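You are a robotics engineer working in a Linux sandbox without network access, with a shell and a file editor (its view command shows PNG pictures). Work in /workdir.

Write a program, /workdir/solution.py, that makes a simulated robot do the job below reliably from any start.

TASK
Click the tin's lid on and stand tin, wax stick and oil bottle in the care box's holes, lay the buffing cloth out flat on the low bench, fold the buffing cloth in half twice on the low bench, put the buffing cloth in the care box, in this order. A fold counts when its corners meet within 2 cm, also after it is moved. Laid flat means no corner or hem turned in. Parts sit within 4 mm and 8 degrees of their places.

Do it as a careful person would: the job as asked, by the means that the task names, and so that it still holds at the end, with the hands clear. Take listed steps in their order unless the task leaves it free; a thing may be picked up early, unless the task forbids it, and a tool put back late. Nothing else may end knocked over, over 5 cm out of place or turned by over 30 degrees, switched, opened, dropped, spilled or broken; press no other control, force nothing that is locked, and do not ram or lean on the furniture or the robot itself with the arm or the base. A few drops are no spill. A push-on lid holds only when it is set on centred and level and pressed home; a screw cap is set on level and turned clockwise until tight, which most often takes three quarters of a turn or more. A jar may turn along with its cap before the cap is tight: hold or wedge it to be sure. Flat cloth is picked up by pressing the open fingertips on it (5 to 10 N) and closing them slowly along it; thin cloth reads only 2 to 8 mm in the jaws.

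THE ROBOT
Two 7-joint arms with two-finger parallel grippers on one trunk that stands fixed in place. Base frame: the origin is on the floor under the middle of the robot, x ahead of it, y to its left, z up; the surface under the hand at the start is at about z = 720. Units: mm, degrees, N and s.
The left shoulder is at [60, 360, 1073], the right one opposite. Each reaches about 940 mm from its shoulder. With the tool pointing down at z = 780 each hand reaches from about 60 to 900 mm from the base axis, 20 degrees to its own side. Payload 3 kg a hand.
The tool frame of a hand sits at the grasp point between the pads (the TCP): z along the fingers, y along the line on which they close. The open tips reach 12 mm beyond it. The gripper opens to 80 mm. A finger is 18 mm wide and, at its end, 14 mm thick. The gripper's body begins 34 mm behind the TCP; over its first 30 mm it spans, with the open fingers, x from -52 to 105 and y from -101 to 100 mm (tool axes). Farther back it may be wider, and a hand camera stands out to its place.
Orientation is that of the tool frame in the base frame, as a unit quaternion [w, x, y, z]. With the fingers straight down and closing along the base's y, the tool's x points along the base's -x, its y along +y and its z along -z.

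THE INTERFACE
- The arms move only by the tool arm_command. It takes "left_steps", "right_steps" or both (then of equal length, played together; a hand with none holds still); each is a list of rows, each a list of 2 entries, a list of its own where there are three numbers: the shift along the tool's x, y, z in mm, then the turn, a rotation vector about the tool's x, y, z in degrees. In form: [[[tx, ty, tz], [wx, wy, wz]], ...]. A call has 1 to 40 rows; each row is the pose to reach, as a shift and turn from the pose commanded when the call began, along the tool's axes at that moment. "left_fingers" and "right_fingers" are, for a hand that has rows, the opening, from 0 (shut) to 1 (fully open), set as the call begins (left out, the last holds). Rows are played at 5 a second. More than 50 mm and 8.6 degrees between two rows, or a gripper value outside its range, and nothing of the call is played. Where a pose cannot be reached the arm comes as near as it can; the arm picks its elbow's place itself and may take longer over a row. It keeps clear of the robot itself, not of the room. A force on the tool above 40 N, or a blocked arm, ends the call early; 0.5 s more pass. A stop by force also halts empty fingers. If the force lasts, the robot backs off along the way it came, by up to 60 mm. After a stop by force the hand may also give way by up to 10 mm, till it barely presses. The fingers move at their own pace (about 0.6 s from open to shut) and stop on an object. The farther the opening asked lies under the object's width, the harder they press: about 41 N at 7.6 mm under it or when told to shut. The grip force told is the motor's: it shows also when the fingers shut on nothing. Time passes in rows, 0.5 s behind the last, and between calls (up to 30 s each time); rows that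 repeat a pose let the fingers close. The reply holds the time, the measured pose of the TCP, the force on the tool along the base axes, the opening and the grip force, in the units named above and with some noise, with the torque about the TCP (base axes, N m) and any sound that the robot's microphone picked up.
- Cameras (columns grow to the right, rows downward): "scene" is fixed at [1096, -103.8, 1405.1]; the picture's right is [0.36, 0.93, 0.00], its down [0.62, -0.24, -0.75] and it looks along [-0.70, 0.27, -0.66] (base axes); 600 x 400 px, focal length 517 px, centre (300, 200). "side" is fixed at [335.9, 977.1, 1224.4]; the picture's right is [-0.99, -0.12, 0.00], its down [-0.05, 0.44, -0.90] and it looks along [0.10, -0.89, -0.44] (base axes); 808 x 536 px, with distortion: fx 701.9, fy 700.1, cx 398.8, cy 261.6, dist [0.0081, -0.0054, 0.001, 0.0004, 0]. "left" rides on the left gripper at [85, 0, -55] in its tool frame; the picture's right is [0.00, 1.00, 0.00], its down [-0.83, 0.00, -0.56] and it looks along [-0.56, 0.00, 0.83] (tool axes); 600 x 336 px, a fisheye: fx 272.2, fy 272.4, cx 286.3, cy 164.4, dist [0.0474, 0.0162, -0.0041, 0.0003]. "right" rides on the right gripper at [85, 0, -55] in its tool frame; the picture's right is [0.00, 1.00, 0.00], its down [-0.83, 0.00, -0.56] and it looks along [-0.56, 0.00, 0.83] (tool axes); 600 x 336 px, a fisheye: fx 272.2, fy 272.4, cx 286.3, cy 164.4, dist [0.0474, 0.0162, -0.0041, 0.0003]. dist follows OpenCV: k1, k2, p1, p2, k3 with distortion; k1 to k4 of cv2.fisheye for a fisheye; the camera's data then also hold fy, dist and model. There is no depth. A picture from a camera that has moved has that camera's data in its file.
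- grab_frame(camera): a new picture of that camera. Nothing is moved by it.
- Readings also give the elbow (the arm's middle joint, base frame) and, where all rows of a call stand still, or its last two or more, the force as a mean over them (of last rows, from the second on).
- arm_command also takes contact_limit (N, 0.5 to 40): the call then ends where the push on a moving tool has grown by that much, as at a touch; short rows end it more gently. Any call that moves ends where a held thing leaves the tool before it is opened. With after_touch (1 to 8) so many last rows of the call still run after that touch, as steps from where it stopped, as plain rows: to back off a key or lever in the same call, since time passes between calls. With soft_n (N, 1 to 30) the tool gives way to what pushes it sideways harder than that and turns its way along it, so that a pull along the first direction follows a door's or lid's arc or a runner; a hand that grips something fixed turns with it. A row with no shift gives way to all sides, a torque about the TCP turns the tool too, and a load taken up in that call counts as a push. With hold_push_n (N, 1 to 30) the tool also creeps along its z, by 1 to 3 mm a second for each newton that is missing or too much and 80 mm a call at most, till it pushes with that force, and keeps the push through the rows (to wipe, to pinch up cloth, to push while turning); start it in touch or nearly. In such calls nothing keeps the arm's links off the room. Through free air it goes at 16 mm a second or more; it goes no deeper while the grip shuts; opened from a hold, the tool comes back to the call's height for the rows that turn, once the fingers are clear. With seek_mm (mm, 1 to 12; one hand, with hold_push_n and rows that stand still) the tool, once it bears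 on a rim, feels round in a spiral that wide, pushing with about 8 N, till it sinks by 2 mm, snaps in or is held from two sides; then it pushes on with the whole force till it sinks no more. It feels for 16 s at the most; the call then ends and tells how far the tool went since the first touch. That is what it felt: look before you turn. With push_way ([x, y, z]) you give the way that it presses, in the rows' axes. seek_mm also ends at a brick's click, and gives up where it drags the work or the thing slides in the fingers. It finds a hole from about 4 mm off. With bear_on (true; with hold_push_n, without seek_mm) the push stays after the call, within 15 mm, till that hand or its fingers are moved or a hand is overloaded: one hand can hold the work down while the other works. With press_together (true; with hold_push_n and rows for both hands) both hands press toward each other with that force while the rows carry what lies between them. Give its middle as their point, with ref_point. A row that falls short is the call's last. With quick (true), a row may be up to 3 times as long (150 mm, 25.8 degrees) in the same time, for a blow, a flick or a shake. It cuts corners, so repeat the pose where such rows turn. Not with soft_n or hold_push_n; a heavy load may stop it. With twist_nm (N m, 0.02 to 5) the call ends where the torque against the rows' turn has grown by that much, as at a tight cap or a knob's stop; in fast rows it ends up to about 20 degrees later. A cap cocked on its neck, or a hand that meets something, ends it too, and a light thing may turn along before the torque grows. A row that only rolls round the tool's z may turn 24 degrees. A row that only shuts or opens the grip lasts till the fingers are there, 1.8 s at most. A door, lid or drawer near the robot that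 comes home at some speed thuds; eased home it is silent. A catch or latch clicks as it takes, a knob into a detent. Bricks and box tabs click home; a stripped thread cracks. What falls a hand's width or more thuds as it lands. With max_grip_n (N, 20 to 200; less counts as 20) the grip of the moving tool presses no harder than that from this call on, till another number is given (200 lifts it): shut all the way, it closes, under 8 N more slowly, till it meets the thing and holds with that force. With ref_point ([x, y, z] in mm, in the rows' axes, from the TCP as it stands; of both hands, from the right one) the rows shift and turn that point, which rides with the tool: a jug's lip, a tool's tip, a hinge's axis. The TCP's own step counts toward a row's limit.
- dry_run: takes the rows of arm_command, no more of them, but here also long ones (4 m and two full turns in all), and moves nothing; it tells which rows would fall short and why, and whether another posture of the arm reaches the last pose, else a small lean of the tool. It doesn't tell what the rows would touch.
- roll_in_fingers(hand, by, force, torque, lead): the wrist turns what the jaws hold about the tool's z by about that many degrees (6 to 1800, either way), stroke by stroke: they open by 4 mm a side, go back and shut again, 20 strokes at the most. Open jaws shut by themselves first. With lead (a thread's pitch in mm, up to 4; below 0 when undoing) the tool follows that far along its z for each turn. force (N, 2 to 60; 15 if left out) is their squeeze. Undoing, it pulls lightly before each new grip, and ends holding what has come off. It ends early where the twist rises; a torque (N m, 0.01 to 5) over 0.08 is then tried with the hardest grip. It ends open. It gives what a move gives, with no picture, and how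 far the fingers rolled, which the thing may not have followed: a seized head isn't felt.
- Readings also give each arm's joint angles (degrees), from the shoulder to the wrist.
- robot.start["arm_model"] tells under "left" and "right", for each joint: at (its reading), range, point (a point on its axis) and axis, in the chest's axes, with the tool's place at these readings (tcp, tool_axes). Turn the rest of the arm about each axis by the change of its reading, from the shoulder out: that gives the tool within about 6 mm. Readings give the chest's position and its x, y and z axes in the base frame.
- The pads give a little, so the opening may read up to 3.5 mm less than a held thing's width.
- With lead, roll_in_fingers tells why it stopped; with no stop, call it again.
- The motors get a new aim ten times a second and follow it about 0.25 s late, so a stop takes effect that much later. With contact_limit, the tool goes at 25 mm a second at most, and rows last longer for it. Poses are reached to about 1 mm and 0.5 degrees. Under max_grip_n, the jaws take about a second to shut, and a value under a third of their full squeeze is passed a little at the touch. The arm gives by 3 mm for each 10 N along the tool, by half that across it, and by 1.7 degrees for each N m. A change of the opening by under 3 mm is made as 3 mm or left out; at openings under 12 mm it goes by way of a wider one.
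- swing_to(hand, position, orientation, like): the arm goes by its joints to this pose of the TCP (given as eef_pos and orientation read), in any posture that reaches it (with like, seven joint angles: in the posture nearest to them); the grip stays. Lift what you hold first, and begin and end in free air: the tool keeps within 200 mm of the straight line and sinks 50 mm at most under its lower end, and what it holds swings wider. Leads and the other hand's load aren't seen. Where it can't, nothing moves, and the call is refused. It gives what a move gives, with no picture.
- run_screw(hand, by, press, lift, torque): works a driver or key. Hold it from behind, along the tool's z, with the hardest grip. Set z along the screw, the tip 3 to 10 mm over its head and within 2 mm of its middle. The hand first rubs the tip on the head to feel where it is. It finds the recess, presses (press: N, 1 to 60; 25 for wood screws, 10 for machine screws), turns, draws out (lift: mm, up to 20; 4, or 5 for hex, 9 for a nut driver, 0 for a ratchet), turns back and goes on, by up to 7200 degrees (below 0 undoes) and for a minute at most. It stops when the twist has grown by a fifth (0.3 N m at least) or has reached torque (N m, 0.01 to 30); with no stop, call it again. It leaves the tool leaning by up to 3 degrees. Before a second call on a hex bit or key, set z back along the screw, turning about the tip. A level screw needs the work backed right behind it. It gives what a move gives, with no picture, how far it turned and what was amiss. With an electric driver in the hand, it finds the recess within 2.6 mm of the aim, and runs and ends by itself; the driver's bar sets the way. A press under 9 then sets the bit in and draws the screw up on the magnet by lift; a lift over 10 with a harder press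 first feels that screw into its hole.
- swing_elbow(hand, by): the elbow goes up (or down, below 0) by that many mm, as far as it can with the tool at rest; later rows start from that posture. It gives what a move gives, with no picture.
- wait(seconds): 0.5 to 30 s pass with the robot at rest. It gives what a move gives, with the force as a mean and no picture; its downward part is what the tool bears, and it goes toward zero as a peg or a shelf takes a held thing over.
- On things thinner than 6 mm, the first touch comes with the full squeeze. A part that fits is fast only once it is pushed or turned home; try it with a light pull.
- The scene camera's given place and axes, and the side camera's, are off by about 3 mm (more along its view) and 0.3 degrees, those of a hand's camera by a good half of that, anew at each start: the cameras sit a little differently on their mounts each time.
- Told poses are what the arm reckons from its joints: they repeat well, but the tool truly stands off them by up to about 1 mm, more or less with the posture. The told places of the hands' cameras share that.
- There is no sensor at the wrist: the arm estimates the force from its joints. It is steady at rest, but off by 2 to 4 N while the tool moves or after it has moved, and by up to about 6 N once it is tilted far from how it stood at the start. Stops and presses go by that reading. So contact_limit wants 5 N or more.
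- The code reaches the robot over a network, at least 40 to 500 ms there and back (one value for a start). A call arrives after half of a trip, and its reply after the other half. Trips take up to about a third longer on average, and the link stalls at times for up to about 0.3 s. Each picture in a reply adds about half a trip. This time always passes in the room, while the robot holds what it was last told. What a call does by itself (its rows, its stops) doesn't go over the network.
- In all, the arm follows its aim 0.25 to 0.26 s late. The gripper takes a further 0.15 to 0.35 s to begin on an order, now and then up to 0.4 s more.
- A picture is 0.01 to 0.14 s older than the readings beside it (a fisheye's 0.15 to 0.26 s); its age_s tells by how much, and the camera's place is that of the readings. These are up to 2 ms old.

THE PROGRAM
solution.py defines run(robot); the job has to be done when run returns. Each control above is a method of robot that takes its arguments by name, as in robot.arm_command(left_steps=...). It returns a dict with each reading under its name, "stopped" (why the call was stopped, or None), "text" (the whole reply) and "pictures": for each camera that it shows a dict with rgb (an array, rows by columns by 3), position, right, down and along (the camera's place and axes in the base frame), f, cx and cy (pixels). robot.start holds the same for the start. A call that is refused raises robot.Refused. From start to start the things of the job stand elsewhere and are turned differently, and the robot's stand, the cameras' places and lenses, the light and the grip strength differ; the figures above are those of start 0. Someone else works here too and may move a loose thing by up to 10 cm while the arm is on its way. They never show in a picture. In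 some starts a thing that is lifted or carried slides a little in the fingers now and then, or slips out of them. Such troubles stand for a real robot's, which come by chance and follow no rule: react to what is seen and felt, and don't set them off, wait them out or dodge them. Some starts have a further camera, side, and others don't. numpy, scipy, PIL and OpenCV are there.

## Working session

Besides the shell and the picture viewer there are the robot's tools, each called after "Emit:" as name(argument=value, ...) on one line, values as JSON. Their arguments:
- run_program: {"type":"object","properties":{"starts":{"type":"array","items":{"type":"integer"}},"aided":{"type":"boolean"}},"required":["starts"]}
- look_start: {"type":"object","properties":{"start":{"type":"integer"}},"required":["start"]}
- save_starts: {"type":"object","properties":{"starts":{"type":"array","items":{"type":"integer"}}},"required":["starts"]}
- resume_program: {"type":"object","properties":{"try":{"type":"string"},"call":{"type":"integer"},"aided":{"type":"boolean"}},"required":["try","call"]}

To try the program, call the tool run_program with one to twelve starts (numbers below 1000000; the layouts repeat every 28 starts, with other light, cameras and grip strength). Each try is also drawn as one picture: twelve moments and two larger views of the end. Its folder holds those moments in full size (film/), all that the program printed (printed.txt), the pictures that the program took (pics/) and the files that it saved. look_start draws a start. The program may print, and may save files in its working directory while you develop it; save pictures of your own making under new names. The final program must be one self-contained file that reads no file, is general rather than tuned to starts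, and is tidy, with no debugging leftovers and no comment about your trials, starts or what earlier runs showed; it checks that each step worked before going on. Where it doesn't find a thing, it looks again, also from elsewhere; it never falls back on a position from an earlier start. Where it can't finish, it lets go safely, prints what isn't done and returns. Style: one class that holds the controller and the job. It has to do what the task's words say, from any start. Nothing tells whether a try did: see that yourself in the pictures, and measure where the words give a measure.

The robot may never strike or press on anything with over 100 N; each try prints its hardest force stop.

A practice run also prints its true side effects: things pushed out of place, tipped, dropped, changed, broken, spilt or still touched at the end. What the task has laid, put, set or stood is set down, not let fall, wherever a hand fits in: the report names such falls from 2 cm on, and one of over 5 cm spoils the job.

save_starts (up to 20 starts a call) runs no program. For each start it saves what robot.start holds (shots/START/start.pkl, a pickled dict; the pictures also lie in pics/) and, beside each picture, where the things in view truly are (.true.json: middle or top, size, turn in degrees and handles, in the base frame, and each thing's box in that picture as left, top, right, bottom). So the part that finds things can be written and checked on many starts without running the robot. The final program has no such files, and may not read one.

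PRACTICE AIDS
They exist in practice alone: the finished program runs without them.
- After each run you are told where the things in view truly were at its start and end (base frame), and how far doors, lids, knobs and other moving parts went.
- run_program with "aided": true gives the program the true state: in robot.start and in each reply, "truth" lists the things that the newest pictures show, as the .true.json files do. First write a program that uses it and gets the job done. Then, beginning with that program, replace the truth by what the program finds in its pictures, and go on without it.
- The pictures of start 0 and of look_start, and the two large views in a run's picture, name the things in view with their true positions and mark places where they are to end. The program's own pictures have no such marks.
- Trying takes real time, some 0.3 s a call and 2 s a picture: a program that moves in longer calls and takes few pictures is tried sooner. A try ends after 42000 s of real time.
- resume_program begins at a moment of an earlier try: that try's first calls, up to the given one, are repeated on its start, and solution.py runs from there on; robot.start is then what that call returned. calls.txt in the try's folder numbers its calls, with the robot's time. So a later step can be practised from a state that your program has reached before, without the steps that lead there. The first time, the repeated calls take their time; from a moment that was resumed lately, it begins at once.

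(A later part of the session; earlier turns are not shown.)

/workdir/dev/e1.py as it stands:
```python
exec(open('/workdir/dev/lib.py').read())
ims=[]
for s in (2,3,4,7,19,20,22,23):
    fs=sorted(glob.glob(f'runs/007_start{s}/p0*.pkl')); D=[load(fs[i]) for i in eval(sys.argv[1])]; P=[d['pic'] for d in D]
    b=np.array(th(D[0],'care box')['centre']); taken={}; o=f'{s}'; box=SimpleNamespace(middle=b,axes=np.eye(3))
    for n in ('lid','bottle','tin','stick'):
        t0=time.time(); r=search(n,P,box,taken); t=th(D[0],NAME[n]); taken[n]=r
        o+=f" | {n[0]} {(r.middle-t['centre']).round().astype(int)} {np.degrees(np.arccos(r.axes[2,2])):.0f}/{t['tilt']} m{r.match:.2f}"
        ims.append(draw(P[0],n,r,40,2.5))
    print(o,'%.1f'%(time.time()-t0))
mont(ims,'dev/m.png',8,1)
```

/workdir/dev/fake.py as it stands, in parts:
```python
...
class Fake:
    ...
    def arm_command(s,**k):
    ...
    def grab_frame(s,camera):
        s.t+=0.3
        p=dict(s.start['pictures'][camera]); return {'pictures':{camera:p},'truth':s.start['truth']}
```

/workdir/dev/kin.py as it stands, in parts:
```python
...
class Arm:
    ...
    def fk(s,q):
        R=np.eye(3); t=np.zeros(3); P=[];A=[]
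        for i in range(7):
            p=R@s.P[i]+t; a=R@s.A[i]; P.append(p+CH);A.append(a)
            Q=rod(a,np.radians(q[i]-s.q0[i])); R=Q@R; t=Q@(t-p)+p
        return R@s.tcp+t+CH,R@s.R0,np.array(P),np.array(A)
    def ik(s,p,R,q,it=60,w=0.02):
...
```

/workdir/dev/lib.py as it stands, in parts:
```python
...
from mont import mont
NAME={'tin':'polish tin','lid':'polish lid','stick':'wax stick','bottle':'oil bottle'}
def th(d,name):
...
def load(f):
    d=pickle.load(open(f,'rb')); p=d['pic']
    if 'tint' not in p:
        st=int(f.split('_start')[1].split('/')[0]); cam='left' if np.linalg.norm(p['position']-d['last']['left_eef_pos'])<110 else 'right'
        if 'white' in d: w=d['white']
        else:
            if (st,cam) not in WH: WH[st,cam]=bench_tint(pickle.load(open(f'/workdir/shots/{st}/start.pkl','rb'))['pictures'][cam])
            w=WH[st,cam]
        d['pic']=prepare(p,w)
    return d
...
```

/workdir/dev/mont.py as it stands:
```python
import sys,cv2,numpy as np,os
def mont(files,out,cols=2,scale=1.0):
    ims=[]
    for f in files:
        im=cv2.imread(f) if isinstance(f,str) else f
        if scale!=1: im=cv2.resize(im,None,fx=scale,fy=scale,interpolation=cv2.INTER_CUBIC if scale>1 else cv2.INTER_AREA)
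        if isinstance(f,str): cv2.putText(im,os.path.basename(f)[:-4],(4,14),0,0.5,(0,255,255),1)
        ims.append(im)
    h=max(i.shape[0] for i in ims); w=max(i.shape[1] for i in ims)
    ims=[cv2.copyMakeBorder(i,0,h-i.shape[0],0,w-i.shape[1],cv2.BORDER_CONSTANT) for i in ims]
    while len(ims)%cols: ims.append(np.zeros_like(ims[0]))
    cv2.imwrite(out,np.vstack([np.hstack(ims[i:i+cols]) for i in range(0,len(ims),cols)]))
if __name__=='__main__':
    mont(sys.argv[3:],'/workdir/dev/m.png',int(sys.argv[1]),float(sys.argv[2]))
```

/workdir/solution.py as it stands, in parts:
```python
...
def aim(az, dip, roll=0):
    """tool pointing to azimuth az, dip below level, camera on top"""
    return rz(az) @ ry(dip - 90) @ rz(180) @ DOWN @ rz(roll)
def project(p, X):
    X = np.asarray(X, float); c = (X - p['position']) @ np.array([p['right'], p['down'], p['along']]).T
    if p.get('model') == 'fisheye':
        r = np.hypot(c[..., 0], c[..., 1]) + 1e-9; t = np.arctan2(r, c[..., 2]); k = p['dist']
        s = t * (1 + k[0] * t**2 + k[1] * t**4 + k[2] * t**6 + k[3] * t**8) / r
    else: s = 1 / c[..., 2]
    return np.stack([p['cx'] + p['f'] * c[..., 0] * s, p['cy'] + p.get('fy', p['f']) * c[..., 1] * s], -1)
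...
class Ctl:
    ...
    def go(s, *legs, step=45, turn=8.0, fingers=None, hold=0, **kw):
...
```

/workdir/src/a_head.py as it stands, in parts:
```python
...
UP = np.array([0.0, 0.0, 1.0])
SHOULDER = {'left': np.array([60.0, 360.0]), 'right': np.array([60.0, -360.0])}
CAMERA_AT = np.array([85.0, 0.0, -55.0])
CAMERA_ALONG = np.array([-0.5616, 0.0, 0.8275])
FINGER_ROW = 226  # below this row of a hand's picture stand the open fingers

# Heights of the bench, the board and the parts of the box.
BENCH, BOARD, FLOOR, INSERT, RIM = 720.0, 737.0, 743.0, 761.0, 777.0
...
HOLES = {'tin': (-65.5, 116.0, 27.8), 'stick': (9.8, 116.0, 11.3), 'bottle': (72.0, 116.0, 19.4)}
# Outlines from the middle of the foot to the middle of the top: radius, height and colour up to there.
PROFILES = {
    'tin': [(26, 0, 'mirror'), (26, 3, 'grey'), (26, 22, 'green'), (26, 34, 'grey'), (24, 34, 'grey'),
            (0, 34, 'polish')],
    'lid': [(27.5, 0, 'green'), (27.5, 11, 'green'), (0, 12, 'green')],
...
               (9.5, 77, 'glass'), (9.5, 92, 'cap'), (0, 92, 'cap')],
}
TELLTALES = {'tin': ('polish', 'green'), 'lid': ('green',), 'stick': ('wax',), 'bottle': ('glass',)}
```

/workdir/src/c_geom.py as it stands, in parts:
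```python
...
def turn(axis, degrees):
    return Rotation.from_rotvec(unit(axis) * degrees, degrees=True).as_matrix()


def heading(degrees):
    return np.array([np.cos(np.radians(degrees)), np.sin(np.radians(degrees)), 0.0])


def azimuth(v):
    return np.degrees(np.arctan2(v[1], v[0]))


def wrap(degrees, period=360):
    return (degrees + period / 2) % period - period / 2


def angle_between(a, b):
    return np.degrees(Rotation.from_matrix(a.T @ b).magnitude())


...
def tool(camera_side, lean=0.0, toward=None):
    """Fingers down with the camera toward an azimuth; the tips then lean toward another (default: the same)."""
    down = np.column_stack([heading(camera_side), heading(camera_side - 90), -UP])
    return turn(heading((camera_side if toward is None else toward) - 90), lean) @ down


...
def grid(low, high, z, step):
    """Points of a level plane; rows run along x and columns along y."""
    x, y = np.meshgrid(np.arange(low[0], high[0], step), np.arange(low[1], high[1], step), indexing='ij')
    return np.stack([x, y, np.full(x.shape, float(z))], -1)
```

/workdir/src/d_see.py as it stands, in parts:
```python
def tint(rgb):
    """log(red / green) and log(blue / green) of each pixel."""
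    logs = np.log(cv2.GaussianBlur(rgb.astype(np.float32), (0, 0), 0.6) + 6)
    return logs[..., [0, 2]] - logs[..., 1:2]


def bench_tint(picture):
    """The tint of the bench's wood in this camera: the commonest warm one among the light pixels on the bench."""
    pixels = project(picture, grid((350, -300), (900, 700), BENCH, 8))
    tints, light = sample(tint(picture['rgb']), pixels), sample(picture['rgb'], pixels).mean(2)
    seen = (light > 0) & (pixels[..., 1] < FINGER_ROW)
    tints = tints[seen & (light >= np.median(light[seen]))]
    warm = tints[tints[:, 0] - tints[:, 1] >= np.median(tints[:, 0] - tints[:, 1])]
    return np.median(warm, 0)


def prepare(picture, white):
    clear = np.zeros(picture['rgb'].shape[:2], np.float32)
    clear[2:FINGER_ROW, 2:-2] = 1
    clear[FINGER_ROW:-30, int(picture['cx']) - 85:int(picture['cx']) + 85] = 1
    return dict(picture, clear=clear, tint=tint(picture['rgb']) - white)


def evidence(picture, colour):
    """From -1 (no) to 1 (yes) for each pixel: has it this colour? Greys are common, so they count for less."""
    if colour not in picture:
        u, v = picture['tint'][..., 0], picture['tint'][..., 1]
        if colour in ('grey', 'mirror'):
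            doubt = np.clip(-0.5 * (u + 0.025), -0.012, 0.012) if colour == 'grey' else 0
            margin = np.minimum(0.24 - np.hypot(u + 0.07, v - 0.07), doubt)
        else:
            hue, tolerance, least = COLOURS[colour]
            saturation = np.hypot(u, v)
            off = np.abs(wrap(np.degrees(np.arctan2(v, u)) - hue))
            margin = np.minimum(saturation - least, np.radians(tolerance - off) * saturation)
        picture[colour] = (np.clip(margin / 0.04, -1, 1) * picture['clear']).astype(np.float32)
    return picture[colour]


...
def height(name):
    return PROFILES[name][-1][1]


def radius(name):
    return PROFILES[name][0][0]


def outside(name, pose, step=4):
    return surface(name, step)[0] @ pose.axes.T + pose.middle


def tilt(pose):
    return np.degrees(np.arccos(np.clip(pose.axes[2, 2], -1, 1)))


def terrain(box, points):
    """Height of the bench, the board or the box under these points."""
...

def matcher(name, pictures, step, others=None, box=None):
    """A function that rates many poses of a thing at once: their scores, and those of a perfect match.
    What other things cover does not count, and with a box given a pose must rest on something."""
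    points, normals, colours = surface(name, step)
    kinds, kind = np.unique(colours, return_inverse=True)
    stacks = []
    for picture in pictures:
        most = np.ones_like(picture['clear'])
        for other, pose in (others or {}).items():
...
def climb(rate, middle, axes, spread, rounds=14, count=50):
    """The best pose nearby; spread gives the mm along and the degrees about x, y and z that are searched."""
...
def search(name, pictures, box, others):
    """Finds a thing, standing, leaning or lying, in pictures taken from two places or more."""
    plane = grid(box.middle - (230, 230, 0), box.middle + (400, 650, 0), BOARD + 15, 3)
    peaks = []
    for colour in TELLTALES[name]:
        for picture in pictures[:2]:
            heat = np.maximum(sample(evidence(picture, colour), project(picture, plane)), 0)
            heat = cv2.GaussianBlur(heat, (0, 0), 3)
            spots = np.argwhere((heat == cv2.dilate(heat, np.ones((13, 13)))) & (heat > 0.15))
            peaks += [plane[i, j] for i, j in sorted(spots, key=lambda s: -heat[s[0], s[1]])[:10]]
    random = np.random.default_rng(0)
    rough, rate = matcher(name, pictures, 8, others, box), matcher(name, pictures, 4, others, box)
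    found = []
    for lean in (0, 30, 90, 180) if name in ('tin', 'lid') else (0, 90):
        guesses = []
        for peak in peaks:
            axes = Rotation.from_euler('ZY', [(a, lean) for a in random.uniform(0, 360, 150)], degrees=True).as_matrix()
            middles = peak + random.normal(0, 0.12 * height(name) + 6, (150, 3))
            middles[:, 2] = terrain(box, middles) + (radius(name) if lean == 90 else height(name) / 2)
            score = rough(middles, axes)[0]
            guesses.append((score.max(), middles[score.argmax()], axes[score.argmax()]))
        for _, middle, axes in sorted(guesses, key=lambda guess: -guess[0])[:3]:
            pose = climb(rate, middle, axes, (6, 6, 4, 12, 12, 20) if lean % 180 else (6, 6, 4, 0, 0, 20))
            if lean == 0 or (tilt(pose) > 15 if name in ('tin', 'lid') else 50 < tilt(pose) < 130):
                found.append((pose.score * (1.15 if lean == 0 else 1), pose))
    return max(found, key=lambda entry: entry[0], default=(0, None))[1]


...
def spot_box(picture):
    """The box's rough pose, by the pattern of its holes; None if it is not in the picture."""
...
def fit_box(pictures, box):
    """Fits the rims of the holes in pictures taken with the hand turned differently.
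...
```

```bash
cd /workdir; python - <<'E'
s=open('/workdir/src/a_head.py').read()
i=s.index('PROFILES = {')
s=s[:i]+'''PROFILES = {
    'lid': [(27.5, 0, 'green'), (27.5, 11, 'green'), (0, 12, 'green')],
    'bottle': [(18, 0, 'glass'), (18, 18, 'glass'), (18, 53, 'grey'), (18, 65, 'glass'), (15, 72, 'glass'),
               (9.5, 77, 'glass'), (9.5, 92, 'cap'), (0, 92, 'cap')],
    'open tin': [(26, 0, 'mirror'), (26, 3, 'grey'), (26, 22, 'green'), (26, 34, 'grey'), (24, 34, 'grey'),
                 (0, 34, 'polish')],
    'tin': [(26, 0, 'mirror'), (26, 3, 'grey'), (26, 22, 'green'), (26, 24, 'grey'), (27.5, 24, 'green'),
            (27.5, 35, 'green'), (0, 36, 'green')],
    'stick': [(10, 0, 'wax'), (10, 23, 'wax'), (10, 50, 'grey'), (10, 57, 'wax'), (7.5, 62, 'wax'), (0, 62, 'wax')],
}
TELLTALES = {'lid': ('green',), 'bottle': ('glass',), 'open tin': ('polish', 'green'), 'tin': ('green',),
             'stick': ('wax',)}

# How high over a thing's foot the grasp point goes.
GRIP_HEIGHT = {'lid': 15, 'bottle': 65, 'open tin': 26, 'tin': 38, 'stick': 54}
'''
open('/workdir/src/a_head.py','w').write(s)
s=open('/workdir/src/d_see.py').read()
s=s.replace("name in ('tin', 'lid')","squat(name)")
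s=s.replace('''def matcher(name''','''def squat(name):
    return height(name) < 2 * radius(name)


def matcher(name''')
i=s.index('def prepare'); j=s.index('def evidence')
s=s[:i]+'''def prepare(picture, white, pose, opening):
    """The picture with its tints, and with a mask of the pixels that the hand itself does not cover."""
    clear = np.zeros(picture['rgb'].shape[:2], np.float32)
    clear[2:-25, 2:-2] = 1
    for side in (-1, 1):
        finger = [(x, side * (opening / 2 + y), z) for x in (-10, 10)
                  for y, z in ((0, 12), (13, 12), (0, -8), (28, -22), (28, -34), (12, -34))]
        hull = cv2.convexHull(project(picture, np.array(finger) @ pose[1].T + pose[0]).round().astype(np.int32))
        cv2.fillConvexPoly(clear, hull, 0)
        cv2.polylines(clear, [hull], True, 0, 13)
    return dict(picture, clear=clear, tint=tint(picture['rgb']) - white)


'''+s[j:]
s=s.replace("pixels[..., 1] < FINGER_ROW","pixels[..., 1] < 220")
open('/workdir/src/d_see.py','w').write(s)
s=open('/workdir/src/a_head.py').read()
s=s.replace("FINGER_ROW = 226  # below this row of a hand's picture stand the open fingers\n","")
open('/workdir/src/a_head.py','w').write(s)
s=open('/workdir/dev/lib.py').read()
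s=s.replace("d['pic']=prepare(p,w)","L_=d['last']; q=L_[cam+'_orientation']; d['pose']=(np.array(L_[cam+'_eef_pos']),Rotation.from_quat(q[1:]+q[:1]).as_matrix()); d['pic']=prepare(p,w,d['pose'],L_[cam+'_opening'])")
s=s.replace("NAME={'tin':'polish tin',","NAME={'open tin':'polish tin','tin':'polish tin',")
open('/workdir/dev/lib.py','w').write(s)
E
cat > src/c_geom2.py <<'E'


def twist(hand, position, axes):
    """Splits a tool's turn into its lean (a rotation vector) and its camera's azimuth, unwound as the wrist needs."""
    normal = np.cross(-UP, axes[:, 2])
    lean = normal / max(np.linalg.norm(normal), 1e-9) * np.degrees(np.arccos(np.clip(-axes[2, 2], -1, 1)))
    side = azimuth(Rotation.from_rotvec(-lean, degrees=True).apply(axes[:, 0]))
    middle = wrist_middle(hand, position)
    return lean, middle + wrap(side - middle)


def wrist_middle(hand, position):
    """The camera's azimuth with the last joint in the middle of its range."""
    return azimuth(position[:2] - SHOULDER[hand]) + (135 if hand == 'left' else 225)


def rows_needed(hand, start, end, step, pace):
    (lean0, side0), (lean1, side1) = twist(hand, *start), twist(hand, *end)
    degrees = np.linalg.norm(lean1 - lean0) + abs(side1 - side0)
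    return max(1, int(np.ceil(max(np.linalg.norm(end[0] - start[0]) / step, degrees / pace))))


def between(hand, start, end, count):
    (lean0, side0), (lean1, side1) = twist(hand, *start), twist(hand, *end)
    return [(start[0] + t * (end[0] - start[0]),
             Rotation.from_rotvec(lean0 + t * (lean1 - lean0), degrees=True).as_matrix()
             @ tool(side0 + t * (side1 - side0))) for t in np.arange(1, count + 1) / count]


def raised(pose, by):
    return pose[0] + by * UP, pose[1]


def hand_gap(pose, opening, points):
    """The least distance between some points and the hand, which is taken as a few boxes."""
    half = opening / 2
    boxes = np.array([[(-23, 0, -100), (23, 101, -34)], [(-52, 0, -84), (-22, 17, -44)],
                      [(72, 0, -85), (112, 22, -47)], [(-55, 0, -280), (55, 55, -100)],
                      [(-9, half, -12), (9, half + 14, 12)], [(-11, half, -34), (11, half + 27, -12)]])
    local = (points - pose[0]) @ pose[1]
    local[:, 1] = abs(local[:, 1])
    beyond = np.maximum(np.maximum(boxes[:, :1] - local, local - boxes[:, 1:]), 0)
    return np.linalg.norm(beyond, axis=2).min()
E
cat > src/f_ctl.py <<'E'


class CareBoxJob:
    """The controller of both arms, and the job."""

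    def __init__(self, robot):
        self.robot = robot
        self.reading = robot.start
        self.aim = {hand: self.pose(hand) for hand in SHOULDER}
        self.white = {hand: bench_tint(robot.start['pictures'][hand]) for hand in SHOULDER}
        self.camera_error = {hand: np.zeros(2) for hand in SHOULDER}
        self.box = None
        self.things = {}
        self.load = None

    # ---------------------------------------------------------------- arms and cameras

    def pose(self, hand):
        w, x, y, z = self.reading[hand + '_orientation']
        return np.array(self.reading[hand + '_eef_pos'], float), Rotation.from_quat([x, y, z, w]).as_matrix()

    def opening(self, hand):
        return self.reading[hand + '_opening']

    def rows(self, hand, path):
        position, axes = self.aim[hand]
        return [[((p - position) @ axes).tolist(), Rotation.from_matrix(axes.T @ a).as_rotvec(degrees=True).tolist()]
                for p, a in path]

    def play(self, paths, fingers=None, **options):
        """Plays a list of poses for each hand; tells whether a touch ended it. Any other stop is an error."""
        feeling = 'contact_limit' in options or 'hold_push_n' in options
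        for first in range(0, len(next(iter(paths.values()))), 40):
            call = {hand + '_steps': self.rows(hand, path[first:first + 40]) for hand, path in paths.items()}
            call.update({hand + '_fingers': width / 80 for hand, width in (fingers or {}).items()})
            self.reading = self.robot.arm_command(**call, **options)
            stopped, short = self.reading['stopped'], False
            dev_call(self, paths, first, options)  #D
            for hand, path in paths.items():
                (position, axes), (goal, goal_axes) = self.pose(hand), path[first:first + 40][-1]
                short |= np.linalg.norm(position - goal) > 12 or angle_between(axes, goal_axes) > 5
                if stopped or feeling or np.linalg.norm(position - goal) > 2:
                    self.aim[hand] = position, axes
                else:
                    self.aim[hand] = goal, goal_axes
            if stopped and feeling:
                return True
            if stopped or (short and not feeling):
                raise RuntimeError(stopped or 'an arm fell short')
        return False

    def move(self, *legs, step=45, pace=8, rest=0, fingers=None, **options):
        """Goes straight through the legs, each of which gives a pose for one hand or both."""
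        paths = {hand: [self.aim[hand]] for leg in legs for hand in leg}
        for leg in legs:
            ends = {hand: leg.get(hand, path[-1]) for hand, path in paths.items()}
            count = max(rows_needed(hand, paths[hand][-1], end, step, pace) for hand, end in ends.items())
            for hand, end in ends.items():
                paths[hand] += between(hand, paths[hand][-1], end, count)
        return self.play({hand: path[1:] + path[-1:] * rest for hand, path in paths.items()}, fingers, **options)

    def stay(self, hands, rows, width=None, **options):
        fingers = None if width is None else {hand: width for hand in hands}
        return self.play({hand: [self.aim[hand]] * rows for hand in hands}, fingers, **options)

    def settle(self, hand, pose, **options):
        """Moves to a pose in free air and takes out what the arm misses it by."""
        self.move({hand: pose}, rest=2, **options)
        if np.linalg.norm(self.pose(hand)[0] - pose[0]) > 0.4:
            self.aim[hand] = self.pose(hand)
            self.move({hand: pose}, rest=1)

    def swing(self, hand, pose):
        """Goes through free air to a pose, and arrives with the elbow up."""
        reach = azimuth(pose[0][:2] - SHOULDER[hand])
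        roll = twist(hand, *pose)[1] - 180 - reach
        sign = 1 if hand == 'right' else -1
        x, y, z, w = Rotation.from_matrix(pose[1]).as_quat().tolist()
        self.reading = self.robot.swing_to(hand=hand, position=pose[0].tolist(), orientation=[w, x, y, z],
                                           like=[float(sign * reach), 20, 0, 110, 0, 60, float(-sign * roll)])
        dev_call(self, {hand: [pose]}, 0, {'swing': 1})  #D
        self.aim[hand] = self.pose(hand)
        if self.reading['stopped']:
            raise RuntimeError(self.reading['stopped'])

    def can_follow(self, hand, poses):
        if any(abs(twist(hand, *pose)[1] - wrist_middle(hand, pose[0])) > 155 for pose in poses):
            return False
        path = [self.aim[hand]]
        for pose in poses:
            path += between(hand, path[-1], pose, min(rows_needed(hand, path[-1], pose, 200, 40), 39 // len(poses)))
        reply = self.robot.dry_run(**{hand + '_steps': self.rows(hand, path[1:])})
        dev_dry(self, hand, poses, reply)  #D
        return not any('fall short' in key for key in reply)

    def picture(self, hand):
        reply = self.robot.grab_frame(camera=hand)
        picture = dict(reply['pictures'][hand])
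        across, down = self.camera_error[hand]
        picture['position'] = picture['position'] + across * picture['right'] + down * picture['down']
        dev_picture(self, hand, picture, reply)  #D
        return prepare(picture, self.white[hand], self.pose(hand), self.opening(hand))

    @staticmethod
    def viewpoint(target, distance, side=180, slant=0):
        """The pose from which a hand's camera looks at a point from above, or by a slant from its own side."""
        axes = tool(side, 34 - slant)
        return target - axes @ (distance * CAMERA_ALONG + CAMERA_AT), axes

    def look(self, hand, pose):
        self.move({hand: pose}, rest=2, fingers={hand: 80})
        return self.picture(hand)

    def rise(self, hand, z):
        position, axes = self.aim[hand]
        if position[2] < z - 1:
            self.move({hand: (at(position, z), axes)})

    def park(self, hand):
        self.rise(hand, 950)
        self.swing(hand, (at(SHOULDER[hand] + (440, 0), 1100), tool(180)))
E
cat > src/g_rigid.py <<'E'

    # ---------------------------------------------------------------- finding the box and the things

    def in_box(self, x, y, z):
        return self.box.middle + self.box.axes @ (x, y, z)

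    def find_box(self):
        """Finds the box, and from its holes how far the left camera sits off its told place."""
        self.camera_error['left'] = np.zeros(2)
        for target in ((540, 60), (540, -120), (560, 240), (660, 60)):
            self.box = spot_box(self.look('left', self.viewpoint(at(target, INSERT), 440)))
            if self.box:
                over = self.in_box(5, 116, INSERT + 150)
                views = [self.look('left', (over, tool(side))) for side in (235, 145, 55)]
                self.box, error, contrast = fit_box(views, self.box)
                log('box', self.box.middle.round(1), round(azimuth(self.box.axes[:, 0]), 1), 'camera', error.round(1), 'contrast %.2f' % contrast)  #D
                if contrast > 0.25:
                    self.camera_error['left'] = error
                    return
        raise RuntimeError('the care box was not found')

    def survey(self, names, around=None):
        """Looks for things from three sides: all over the board and the bench, or close round a point."""
        self.rise('left', 880)
        if around is None:
            views = [(self.in_box(-20, 200, BOARD), 320, 90, 30), (self.in_box(0, 200, BOARD), 320, 180, 30),
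                     (self.in_box(50, 150, BOARD), 430, 180, 0)]
        else:
            views = [(around, 260, 80, 15), (around, 260, 190, 15), (around, 260, 135, -20)]
        poses = [self.viewpoint(*view) for view in views]
        pictures = [self.look('left', pose) for pose in poses if self.can_follow('left', [pose])][::-1]
        for name in names:
            self.things.pop(name, None)
        for name in sorted(names, key=list(PROFILES).index):
            pose = search(name, pictures, self.box, self.things) if len(pictures) > 1 else None
            dev_thing(self, name, pose, 'survey')  #D
            if pose and pose.match > (0.5 if name == 'lid' else 0.08):
                self.things[name] = pose

    def find(self, name):
        """Makes sure that a thing's place is known; unless it stands upright, it is looked at from close by."""
        for around in (None, self.in_box(-60, 330, BOARD), self.in_box(200, 200, BOARD), self.in_box(0, 0, BOARD)):
            if name not in self.things:
                self.survey([name], around)
        if name in self.things and tilt(self.things[name]) > 1:
            self.survey([name], self.things[name].middle)
        if name not in self.things:
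            raise RuntimeError(f'the {name} was not found')
        return self.things[name]

    def confirm(self, name, picture):
        """Refits a thing in a close picture, and tells how far it moved; forgets it if it is no longer there."""
        old = self.things.pop(name)
        middle, spread = old.middle, (4, 4, 0, 0, 0, 8)
        if tilt(old) < 1:
            middle = at(middle, terrain(self.box, outside(name, old)).max() + height(name) / 2)
        pose = climb(matcher(name, [picture], 4, self.things), middle, old.axes, spread)
        pose = climb(matcher(name, [picture], 1.5, self.things), pose.middle, pose.axes, np.divide(spread, 4), 8, 30)
        dev_thing(self, name, pose, 'confirm')  #D
        if pose.match < (0.6 if name == 'lid' else 0.15):
            raise RuntimeError(f'the {name} is no longer in its place')
        self.things[name] = pose
        return np.linalg.norm(pose.middle - old.middle)

    def obstacles(self, name, pose, ground):
        """Points of what stands round a pose, but for the named thing and the ground that it rests on."""
        points = grid(pose[0] - 250, pose[0] + 250, 0, 3).reshape(-1, 3)
        points[:, 2] = terrain(self.box, points)
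        level = points[:, 2] <= ground + 1
        points[level & (np.linalg.norm(points[:, :2] - pose[0][:2], axis=1) < 75), 2] -= 10
        keep = ~level | (np.arange(len(points)) % 7 == 0)
        return np.vstack([points[keep]] + [outside(other, p) for other, p in self.things.items() if other != name])

    def choose(self, hand, name, poses, width, ground, before=(), enough=8):
        """Of some poses, the first that is clear enough of all else and in reach; failing that, the clearest."""
        gaps = [min(hand_gap(pose, width, self.obstacles(name, pose, ground)), enough) for pose in poses]
        order = [k for k in np.argsort(np.negative(gaps), kind='stable') if gaps[k] > 0.5
                 and abs(twist(hand, *poses[k])[1] - wrist_middle(hand, poses[k][0])) < 150]
        for k in order[:10]:
            if self.can_follow(hand, [*before, raised(poses[k], 100), poses[k]]):
                log('   chose', k, 'gap %.1f' % gaps[k], 'side %.0f' % twist(hand, *poses[k])[1])  #D
                return poses[k]
        return None

    # ---------------------------------------------------------------- picking and placing

    def grip_poses(self, name, lean=0):
        """Ways to take a thing: from above if it stands, else across it with the hand leaning toward its top."""
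        thing = self.things[name]
        axis = thing.axes[:, 2]
        if tilt(thing) < 1:
            point = thing.middle + (GRIP_HEIGHT[name] - height(name) / 2) * UP
            sides = np.arange(45, 300, 15.0) if name != 'stick' else azimuth(thing.axes[:, 0]) + np.arange(0, 360, 90)
            return [(point, tool(side)) for side in sorted(sides, key=lambda side: abs(wrap(side - 165)))]
        point = thing.middle + axis * (height(name) / 2 - (12 if squat(name) else 18))
        point[2] = max(point[2], outside(name, thing)[:, 2].min() + 14.5 + 9 * np.sin(np.radians(lean)))
        return [(point, tool(azimuth(axis) + flip, lean, azimuth(-axis))) for flip in (0, 180)]

    def ground_under(self, name):
        return terrain(self.box, outside(name, self.things[name])).min()

    def pick(self, hand, name, grip):
        """Takes a thing by the given pose, which follows the thing if a last look shows it a little elsewhere."""
        width = 2 * radius(name)
        self.rise(hand, 865)
        hover = raised(grip, max(outside(name, self.things[name])[:, 2].max() + 45 - grip[0][2], 60))
        self.move({hand: (at(grip[0], max(hover[0][2], 865)), grip[1])}, {hand: hover}, rest=2, fingers={hand: 80})
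        old = self.things[name]
        if self.confirm(name, self.picture(hand)) > 12:
            raise RuntimeError(f'the {name} has been moved')
        thing = self.things[name]
        spin = thing.axes @ old.axes.T if name == 'stick' or tilt(thing) > 1 else np.eye(3)
        grip = thing.middle + spin @ (grip[0] - old.middle), spin @ grip[1]
        self.settle(hand, raised(grip, 32), fingers={hand: min(width + 18, 80)})
        if self.move({hand: grip}, step=8, contact_limit=8):
            self.things.pop(name)
            raise RuntimeError(f'the fingers met something on the way to the {name}')
        self.stay([hand], 3, 0)
        del self.things[name]
        if abs(self.opening(hand) - width + 1) > 5:
            raise RuntimeError(f'the {name} is not in the fingers')
        position, axes = self.pose(hand)
        middle = (thing.middle - position) @ axes * (1, 0, 1)
        self.load = SimpleNamespace(name=name, hand=hand, middle=middle, axes=axes.T @ thing.axes)

    def holding_at(self, middle, axes):
        """The hand's pose, turned as given, that puts the middle of its load at a point."""
        return middle - axes @ self.load.middle, axes

    def carry(self, pose, over=0):
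        """Carries the load to a pose, clear of what stands on the way."""
        hand, name = self.load.hand, self.load.name
        start = self.aim[hand]
        way = np.linspace(start[0], pose[0], 20)
        tops = [outside(other, thing)[:, 2].max() for other, thing in self.things.items()
                if np.linalg.norm(way[:, :2] - thing.middle[:2], axis=1).min() < 85]
        z = max(max([RIM, *tops]) + 14 + GRIP_HEIGHT[name], 820, start[0][2] + over)
        self.move({hand: (at(start[0], z), start[1])}, {hand: (at(pose[0], max(z, pose[0][2])), pose[1])},
                  {hand: pose}, step=30, rest=2)

    def release(self, spare=20):
        hand, self.load = self.load.hand, None
        self.stay([hand], 2, min(self.opening(hand) + spare, 80))
        position, axes = self.aim[hand]
        self.move({hand: (position - 35 * axes[:, 2], axes)}, step=12)

    def set_down(self, pose):
        """Sets the load down at a pose, by touch, and lets go."""
        hand, name = self.load.hand, self.load.name
        self.carry(raised(pose, 15))
        self.move({hand: raised(pose, -12)}, step=4, contact_limit=6)
        position, axes = self.pose(hand)
        self.things[name] = SimpleNamespace(middle=position + axes @ self.load.middle, axes=axes @ self.load.axes)
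        self.release()

    def free_spots(self, name):
        """Places on the bench in front of the board that the left hand reaches with ease."""
        spots = [self.in_box(x, y, BENCH) for x in (215, 245, 275) for y in (150, 200, 100, 250)]
        spots = [spot for spot in spots if np.linalg.norm(spot[:2] - SHOULDER['left']) < 775
                 and all(np.linalg.norm(spot[:2] - p.middle[:2]) > 90 for o, p in self.things.items() if o != name)]
        return sorted(spots, key=lambda spot: np.linalg.norm(spot[:2] - SHOULDER['left']) > 730)

    def resting_poses(self, name, grip, lean, sides):
        """Poses of a hand with this grip that rest the thing on a free spot, leaning as given toward each side."""
        thing = self.things[name]
        axis = thing.axes[:, 2]
        spin = azimuth(axis) if tilt(thing) > 1 else azimuth(grip[1][:, 0])
        tip = turn(heading(spin + 90), lean - tilt(thing))
        lowest = ((outside(name, thing) - grip[0]) @ tip.T)[:, 2].min()
        poses = []
        for spot in self.free_spots(name):
            for side in sides:
                change = turn(UP, side - spin) @ tip
                poses.append((at(spot + change @ (grip[0] - thing.middle), BENCH - lowest), change @ grip[1]))
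        return poses

    def stand_up(self, name):
        """Moves a thing to a free spot: upright if a hand can manage that, else lying so that it can next time."""
        slope, width, ground = tilt(self.things[name]), 2 * radius(name) + 18, self.ground_under(name)
        rock = 22 if squat(name) else 0
        if slope < 50:
            ways = [('left', min(slope, lean), 0, (55, 100, 145, 190, 235, 280, 325, 10)) for lean in (30, 15, 0)]
        else:
            ways = [('left', 24, rock, (55, 40, 70)), ('left', 0, 90, (55,)), ('right', 0, 90, (55,))]
        for hand, lean, end_lean, sides in ways:
            if hand == 'right':
                self.park('left')
            for option in self.grip_poses(name, lean)[:1 if end_lean < 90 < 2 * slope else 6]:
                grip = self.choose(hand, name, [option], width, ground, enough=3)
                rest = grip and self.choose(hand, name, self.resting_poses(name, grip, end_lean, sides), width, BENCH,
                                            [raised(grip, 100)])
                if rest:
                    self.pick(hand, name, grip)
                    self.set_down(rest)
                    if hand == 'right':
                        self.park(hand)
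                    return self.survey([name], self.things[name].middle)
        self.things.pop(name)
        raise RuntimeError(f'no hand can get at the {name}')

    def standing(self, name, firmly=False):
        """Has a thing stand upright, and if asked wholly on one level, as it must to be pressed on."""
        for _ in range(4):
            thing = self.find(name)
            ring = thing.middle + (radius(name) - 2) * np.array([heading(a) for a in range(0, 360, 20)])
            if tilt(thing) < 1 and not (firmly and np.ptp(terrain(self.box, ring)) > 0):
                return
            self.stand_up(name)
        raise RuntimeError(f'the {name} does not stand')

    def take(self, name):
        grip = self.choose('left', name, self.grip_poses(name), 2 * radius(name) + 18, self.ground_under(name))
        if grip is None:
            self.things.pop(name)
            raise RuntimeError(f'the left hand cannot get at the {name}')
        self.pick('left', name, grip)

    # ---------------------------------------------------------------- lid, tin, wax stick and bottle

    def close_tin(self):
        self.standing('open tin', firmly=True)
        self.standing('lid')
        self.take('lid')
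        tin = self.things['open tin']
        side = azimuth(self.aim['left'][1][:, 0])
        seat = tin.middle + (height('tin') - height('open tin') / 2 - height('lid') / 2) * UP
        sides = sorted(np.arange(45, 300, 15.0), key=lambda s: abs(wrap(s - side)))
        home = self.choose('left', 'open tin', [self.holding_at(seat, tool(s)) for s in sides], 70, BOARD)
        self.carry(raised(home, 70))
        picture = self.picture('left')
        self.confirm('open tin', picture)
        tin = self.things['open tin']
        seat = tin.middle + (height('tin') - height('open tin') / 2 - height('lid') / 2) * UP
        home = self.holding_at(seat, home[1])
        self.settle('left', raised(home, 18))
        self.move({'left': raised(home, -4)}, step=3, contact_limit=6)
        log('   lid touch', (self.pose('left')[0] - home[0]).round(1))  #D
        self.picture('left')  #D
        self.stay(['left'], 8, hold_push_n=30)
        log('   lid pressed', (self.pose('left')[0] - home[0]).round(1), self.reading['text'].split('chest axes')[1][60:])  #D
        self.picture('left')  #D
        if self.pose('left')[0][2] - home[0][2] > 2:
            self.move({'left': raised(self.aim['left'], -16)}, step=1, contact_limit=40)
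            log('   lid forced', (self.pose('left')[0] - home[0]).round(1), self.reading['text'].split('chest axes')[1][60:])  #D
        del self.things['open tin']
        self.load = SimpleNamespace(name='tin', hand='left', axes=self.load.axes,
                                    middle=self.load.middle + (0, 0, (height('tin') - height('lid')) / 2))
        self.move({'left': raised(home, 12)}, rest=2)
        self.picture('left')  #D

    def insert(self, name):
        """Stands the load in its hole."""
        x, y, _ = HOLES[name]
        seat = self.in_box(x, y, FLOOR + height(name) / 2)
        axes = self.aim['left'][1]
        if name == 'stick':
            first = azimuth(self.box.axes[:, 0]) - azimuth((axes @ self.load.axes)[:, 0])
            spins = wrap(first + np.arange(0, 360, 90))
        else:
            spins = np.arange(-180, 180, 6.0)
        poses = [self.holding_at(seat, turn(UP, spin) @ axes) for spin in sorted(spins, key=abs)]
        home = self.choose('left', name, poses, self.opening('left') + 7, FLOOR, enough=3)
        depth = INSERT - FLOOR
        self.carry(raised(home, depth + 30))
        self.picture('left')  #D
        self.settle('left', raised(home, depth + 6))
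        self.move({'left': raised(home, -6)}, step=3, contact_limit=6)
        log('   insert', name, (self.pose('left')[0] - home[0]).round(1))  #D
        if self.pose('left')[0][2] - home[0][2] > 5:
            self.stay(['left'], 3, hold_push_n=8, seek_mm=4)
            log('   seek', name, (self.pose('left')[0] - home[0]).round(1), self.reading['text'].split('chest axes')[1][60:])  #D
        self.things[name] = SimpleNamespace(middle=seat, axes=self.box.axes)
        self.release(7)
        self.move({'left': raised(home, 70)}, rest=2, fingers={'left': 80})
        self.confirm(name, self.picture('left'))
E
cat > src/z_dev.py <<'E'


import pickle, time, traceback
DEV = SimpleNamespace(n=0, truth=None, t=time.time())
TRUE = {'open tin': 'polish tin', 'tin': 'polish tin', 'lid': 'polish lid', 'stick': 'wax stick', 'bottle': 'oil bottle', 'cloth': 'buffing cloth', 'box': 'care box'}
def log(*a):
    with open('log.txt', 'a') as f: print(*a, file=f)
def true(name):
    for t in DEV.truth or []:
        if t['name'] == TRUE[name] and 'centre' in t: return t
def dev_call(job, paths, first, options):
    DEV.n += 1; r = job.reading; DEV.truth = r.get('truth')
    known = ('eef_pos', 'orientation', 'force', 'torque', 'opening', 'angles', 'elbow', 'chest', 'clock', 'text', 'pictures', 'truth', 'stopped')
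    extra = {k: v for k, v in r.items() if not any(w in k for w in known)}
    for h, p in paths.items():
        pm, rm = job.pose(h); g = p[first:first + 40][-1]
        log(f'  #{DEV.n} {h[0]} t={r["clock"]} rt={time.time()-DEV.t:.0f} n={len(p)} {",".join(k[:6] for k in options)} at {pm.round()} err {(pm-g[0]).round(1)} {angle_between(rm, g[1]):.1f} F {np.round(r[h+"_contact_force"])} op {r[h+"_opening"]} J {np.round(r[h+"_joint angles"]).astype(int).tolist()} {r["stopped"] or ""} {extra or ""}')
def dev_dry(job, hand, poses, reply):
    DEV.n += 1
    bad = [v for k, v in reply.items() if 'fall short' in k]
    if bad: log(f'  #{DEV.n} dry {hand} {poses[-1][0].round()} side {twist(hand, *poses[-1])[1]:.0f} FAIL', str(bad)[:140])
def dev_picture(job, hand, picture, reply):
    DEV.n += 1; DEV.truth = reply.get('truth')
    import inspect
    note = [f.function for f in inspect.stack()[2:5] if f.function not in ('look', '<listcomp>')][0]
    log(f'  #{DEV.n} picture {hand} {note}', ' '.join(f"{k[0]}{np.array(true(k)['centre']).astype(int).tolist()}/{true(k)['tilt']}" for k in ('tin', 'lid', 'stick', 'bottle') if true(k)) if not getattr(DEV, 'cloth', 0) else '')
    if getattr(DEV, 'cloth', 0) and true('cloth'): t = true('cloth'); log('     cloth', np.array(t['own_corners']).astype(int).tolist(), 'top', t['top_z'], 'open', t['lies_open'])
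    pickle.dump({'pic': picture, 'truth': DEV.truth, 'white': job.white[hand], 'load': job.load and dict(vars(job.load)), 'last': {k: v for k, v in job.reading.items() if k not in ('pictures', 'text', 'arm_model')}}, open(f'p{DEV.n:03d}_{note}.pkl', 'wb'))
def dev_thing(job, name, pose, note):
    t = true(name)
    if pose is None: return log('   ', note, name, 'None')
    log('   ', note, name, pose.middle.round(1), 'tilt %.0f az %.0f match %.2f' % (tilt(pose), azimuth(pose.axes[:, 2 if tilt(pose) > 1 else 0]), pose.match), t and f"err {(pose.middle - t['centre']).round(1)} true tilt {t['tilt']}")
E
cat > dev/r1.py <<'E'


def run(robot):
    job = CareBoxJob(robot)
    job.park('right')
    job.find_box()
    job.survey(['lid', 'open tin', 'stick', 'bottle'])
    def tin():
        job.close_tin(); job.insert('tin')
    def other(name):
        job.standing(name); job.take(name); job.insert(name)
    for step in (tin, lambda: other('stick'), lambda: other('bottle')):
        for attempt in range(2):
            try:
                step(); break
            except Exception as e:
                log('ERROR', traceback.format_exc()[-400:] if not isinstance(e, RuntimeError) else e)
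                job.picture('left')
                if job.load and job.opening('left') > 8: return
                job.load = None
                job.move({'left': raised(job.aim['left'], 60)}, fingers={'left': 80})
E
cat > dev/build.sh <<'E'
#!/bin/bash
# usage: build.sh main.py   (dev build)
cd /workdir; cat src/[a-y]_*.py src/z_dev.py "$@" > solution.py; python -m py_compile solution.py
E
chmod +x dev/build.sh; dev/build.sh dev/r1.py; python - <<'E'
import pickle; d=pickle.load(open('/workdir/runs/007_start2/p002_over.pkl','rb'))
E
tail -5 runs/007_start2/log.txt | cut -c1-900; sed -i "s/for n in ('lid','bottle','tin','stick')/for n in ('lid','bottle','open tin','stick')/" dev/e1.py; python dev/e1.py 0,3,1 2>/dev/null | head -3
```

```text
    cloth [[466, 628, 721], [497, 487, 721], [589, 458, 774], [418, 545, 721]] top 786.0 open 0.18
  #27 l t=58.2 rt=11 n=15 at [620. 246. 905.] err [0.4 0.5 0. ] 0.1 F [-2.5, 0.8, -0.5] op 79.9 g 0.0 J [-14, 30, 24, 103, 0, 71, 30]  
  #28 grab left bottle
    cloth [[466, 628, 721], [497, 487, 721], [589, 458, 774], [418, 545, 721]] top 786.0 open 0.18
{'stopped': None, 'text': 'left hand would fall short: row 2 (row 2: the arm is stretched; short by 396.0 mm and 0.0 degrees; no clear posture reaches the last pose from here)', 'left hand would fall short': 'row 2 (row 2: the arm is stretched; short by 396.0 mm and 0.0 degrees; no clear posture reaches the last pose from here)', 'truth': [{'name': 'polish tin', 'centre': [387.0, 305.0, 747.0], 'size': [52.0, 52.0, 34.0], 'yaw': 119.0, 'tilt': 33, 'foot_top_z': [715.0, 780.0]}, {'name': 'wax stick', 'centre': [545.0, 238.0, 768.0], 'size': [20.0, 20.0, 62.0], 'yaw': -82.0, 'tilt': 0, 'foot_top_z': [737.0, 799.0]}, {'name': 'oil bottle', 'centre': [600.0, 238.0, 783.0], 'size': [36.0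, 36.0, 92.0], 'yaw': -90.0, 'tilt': 0, 'foot_top_z': [737.0, 829.0]}, {'name': 'polish lid', 'centre': [488.0, 238.0, 743.0], 'size': [55.0, 55.0, 12.0], 'yaw': -90.0, 'tilt': 0, 'foot_top_z': [737.0, 749.0]}
2 | l [ 1 -1 -2] 0/0 m0.87 | b [ 1 -1 -1] 0/0 m0.13 | o [ 0 -1 -2] 34/33 m0.50 | s [ 1 -1 -2] 0/0 m0.22 0.4
3 | l [-2 -2 -2] 0/0 m0.88 | b [ 0 -2 -1] 0/0 m0.23 | o [-2 -2 -3] 0/0 m0.42 | s [-5 -1  0] 80/90 m0.36 0.4
4 | l [-1  0 -2] 0/0 m0.89 | b [ 0  0 -1] 0/0 m0.18 | o [-2 -1 -1] 93/90 m0.29 | s [ 0  0 -2] 0/0 m0.24 0.5
```

```bash
cd /workdir; cat > dev/fake2.py <<'E'
import sys,pickle,json,glob,copy,os; sys.path[:0]=['/workdir','/workdir/dev']
import numpy as np
from kin import L,Rr,Rot
import solution as S
from types import SimpleNamespace as NS
AZ={2:95,7:90,12:90,19:178,22:180,24:90,4:92,23:205,3:-172,20:172}
class Fake:
    class Refused(Exception): pass
    def __init__(s,n):
        s.start=pickle.load(open(f'/workdir/shots/{n}/start.pkl','rb')); th={}
        for f in glob.glob(f'/workdir/shots/{n}/pics/*.true.json'):
            for t in json.load(open(f))['things']:
                if 'centre' in t: th[t['name']]=t
        s.th=th; s.start['truth']=list(th.values())
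        s.obj={}
        for k in ('open tin','lid','stick','bottle'):
            t=th[S.TRUE[k]]; s.obj[k]=NS(middle=np.array(t['centre']),axes=S.turn(S.UP,AZ[n])@S.turn((0,1,0),t['tilt']) if t['tilt'] else S.turn(S.UP,t['yaw']),match=0.9,score=1)
        s.box=NS(middle=S.at(th['care box']['centre'],0),axes=np.eye(3))
        S.spot_box=lambda p:s.box; S.fit_box=lambda v,b:(s.box,np.zeros(2),.5)
        S.search=lambda name,*a:copy.deepcopy(s.obj.get(name)); S.matcher=lambda name,*a:name; S.climb=lambda name,*a,**k:copy.deepcopy(s.obj[name])
        S.dev_picture=lambda *a:None
        s.arm={'left':L,'right':Rr}; s.q={h:np.array(s.start[h+'_joint angles']) for h in s.arm}
        s.c={h:s.arm[h].fk(s.q[h])[:2] for h in s.arm}; s.t=0; s.op={h:80 for h in s.arm}; s.held={}
    def reply(s,stopped=None):
        r={k:v for k,v in s.start.items() if k!='arm_model'}; r['clock']=round(s.t,1); r['pictures']={}; r['stopped']=stopped
        for h in s.arm:
            p,R,_,_=s.arm[h].fk(s.q[h]); x,y,z,w=Rot.from_matrix(R).as_quat()
            r[h+'_eef_pos']=p.tolist(); r[h+'_orientation']=[w,x,y,z]; r[h+'_joint angles']=s.q[h].tolist(); r[h+'_opening']=s.op[h]
        return r
    def arm_command(s,**k):
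        stop=None
        for h in s.arm:
            if h+'_fingers' in k:
                w=80*k[h+'_fingers']
                if w==0:
                    s.op[h]=s.op[h] if h in s.held else 2
                    for n,o in s.obj.items():
                        if np.linalg.norm(o.middle-s.c[h][0])<35 and h not in s.held:
                            s.held[h]=(n,(o.middle-s.c[h][0])@s.c[h][1],s.c[h][1].T@o.axes); s.op[h]=2*S.radius(n)-1
                else:
                    s.op[h]=w
                    if h in s.held:
                        o=s.obj[s.held.pop(h)[0]]
                        if S.tilt(o)<40: o.axes=S.turn(S.UP,S.azimuth(o.axes[:,0]))
            if h+'_steps' in k:
                p0,R0=s.c[h]; rows=k[h+'_steps']; assert len(rows)<=40; prev=(p0,R0)
                for t,w in rows:
                    p=p0+R0@np.array(t); R=R0@Rot.from_rotvec(w,degrees=True).as_matrix()
                    assert np.linalg.norm(p-prev[0])<=50.01 and S.angle_between(R,prev[1])<=8.6,(np.linalg.norm(p-prev[0]),S.angle_between(R,prev[1]))
                    prev=(p,R); s.q[h],e,a=s.arm[h].ik(p,R,s.q[h],it=25); s.c[h]=s.arm[h].fk(s.q[h])[:2]
                    if e+3*a>4: print('short',h,round(e+3*a),p.round(),s.q[h].round()); break
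                    if h in s.held:
                        n,m,a=s.held[h]; o=s.obj[n]; o.middle=p+R@m; o.axes=R@a; X=S.outside(n,o)
                        if 'contact_limit' in k:
                            if n=='lid' and o.middle[2]<s.obj['open tin'].middle[2]+13.5:
                                s.obj['tin']=s.obj.pop('open tin'); del s.obj['lid']; s.held[h]=('tin',m+(0,0,12),a); stop='touch'; break
                            if (X[:,2]-S.terrain(s.box,X)).min()<0.5: stop='touch'; break
        s.t+=len(rows)/5+0.7
        return s.reply(stop)
    def dry_run(s,**k):
        for h in s.arm:
            if h+'_steps' in k:
                p0,R0=s.c[h]; q=s.q[h]; assert len(k[h+'_steps'])<=40
                for i,(t,w) in enumerate(k[h+'_steps']):
                    p=p0+R0@np.array(t); R=R0@Rot.from_rotvec(w,degrees=True).as_matrix()
                    q,e,a=s.arm[h].ik(p,R,q,it=30)
                    if e+3*a>2: return {h+' hand would fall short':f'row {i} {e:.0f} {a:.0f} {q.round()}'}
        return {}
    def swing_to(s,hand,position,orientation,like):
        w,x,y,z=orientation; s.q[hand],e,a=s.arm[hand].ik(np.array(position),Rot.from_quat([x,y,z,w]).as_matrix(),like); assert e<1
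        s.c[hand]=s.arm[hand].fk(s.q[hand])[:2]; s.t+=2.5; return s.reply()
    def grab_frame(s,camera):
        s.t+=0.3
        return {'pictures':{camera:dict(s.start['pictures'][camera])},'truth':s.start['truth']}
if __name__=='__main__':
    os.chdir('/workdir/dev/tmp')
    for n in map(int,sys.argv[1:]):
        open('log.txt','w').close(); f=Fake(n); S.run(f); os.rename('log.txt',f'log{n}.txt')
        print(n,'t %.0f'%f.t,{k:(o.middle-f.box.middle).round().astype(int).tolist() for k,o in f.obj.items()},'dry fails',open(f'log{n}.txt').read().count('FAIL'))
        os.system(f'grep -A6 ERROR log{n}.txt | cut -c1-200')
E
time python dev/fake2.py 0 2 3 4 19 23
```

```text
0 t 130 {'stick': [10, 116, 774], 'bottle': [72, 116, 789], 'tin': [-65, 116, 761]} dry fails 1
2 t 146 {'stick': [10, 116, 774], 'bottle': [72, 116, 789], 'tin': [-66, 116, 761]} dry fails 1
3 t 175 {'stick': [10, 116, 774], 'bottle': [72, 116, 789], 'tin': [-65, 116, 761]} dry fails 4
4 t 143 {'stick': [10, 116, 774], 'bottle': [72, 116, 789], 'tin': [-65, 116, 761]} dry fails 1
19 t 149 {'stick': [10, 116, 774], 'bottle': [72, 116, 789], 'tin': [-65, 116, 761]} dry fails 1
23 t 182 {'stick': [10, 116, 774], 'bottle': [72, 116, 789], 'tin': [-66, 116, 761]} dry fails 4
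real	0m14.889s
user	0m14.020s
sys	0m0.755s
```

```bash
cd /workdir; grep -h "FAIL\|chose\|survey" dev/tmp/log23.txt | cut -c1-170; grep -h "FAIL\|chose" dev/tmp/log3.txt | cut -c1-170
```

```text
    survey lid [438. 138. 743.] tilt 0 az -90 match 0.90 err [0. 0. 0.] true tilt 0
    survey bottle [550. 138. 783.] tilt 0 az -90 match 0.90 err [0. 0. 0.] true tilt 0
    survey open tin [283. 206. 746.] tilt 90 az -155 match 0.90 err [0. 0. 0.] true tilt 90
    survey stick [495. 138. 768.] tilt 0 az -82 match 0.90 err [0. 0. 0.] true tilt 0
    survey open tin [283. 206. 746.] tilt 90 az -155 match 0.90 err [0. 0. 0.] true tilt 90
  #419 dry left [278. 204. 746.] side 205 FAIL ['row 3 15 1 [ -8. -67. 105. 174.  90.  44.  30.]']
   chose 0 gap 3.0 side 205
   chose 0 gap 8.0 side 55
  #436 dry left [731.   4. 889.] side 135 FAIL ['row 1 54 6 [-139.  -73.  140.   32.   27.  114.   -8.]']
    survey open tin [665.   70.  745.5] tilt 90 az 55 match 0.90 err [ 382.  -136.    -0.5] true tilt 90
  #441 dry left [731.   4. 889.] side 135 FAIL ['row 1 54 6 [-139.  -73.  140.   32.   28.  114.   -8.]']
    survey open tin [665.   70.  745.5] tilt 90 az 55 match 0.90 err [ 382.  -136.    -0.5] true tilt 90
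   chose 0 gap 3.0 side 55
   chose 12 gap 8.0 side 55
  #457 dry left [761.   4. 888.] side 135 FAIL ['row 0 18 2 [-147.  -77.  139.   21.   39.  113.   11.]']
    survey open tin [695.   70.  744.4] tilt 0 az 55 match 0.90 err [ 412.  -136.    -1.6] true tilt 90
   chose 8 gap 4.5 side 225
   chose 0 gap 8.0 side 225
   chose 35 gap 3.0 side 117
   chose 3 gap 8.0 side 8
   chose 0 gap 3.0 side 0
   chose 0 gap 8.0 side 165
   chose 0 gap 3.0 side 165
   chose 3 gap 8.0 side 135
   chose 0 gap 8.0 side 135
   chose 5 gap 3.0 side 117
  #186 dry left [309. 232. 738.] side 188 FAIL ['row 3 35 2 [-104.   -5.  164.  174.   67.  -23.    2.]']
   chose 0 gap 3.0 side 188
   chose 0 gap 8.0 side 55
  #202 dry left [781.  54. 873.] side 135 FAIL ['row 0 16 2 [-151.  -78.  138.   20.   38.  112.    7.]']
  #207 dry left [781.  54. 873.] side 135 FAIL ['row 0 16 2 [-150.  -79.  137.   20.   39.  112.    7.]']
   chose 0 gap 3.0 side 55
   chose 23 gap 8.0 side 70
  #223 dry left [841. 154. 894.] side 135 FAIL ['row 0 37 4 [-159.  -75.  147.   22.   26.  109.   -1.]']
   chose 0 gap 8.0 side 160
   chose 0 gap 3.0 side 180
   chose 0 gap 8.0 side 165
   chose 0 gap 3.0 side 165
```

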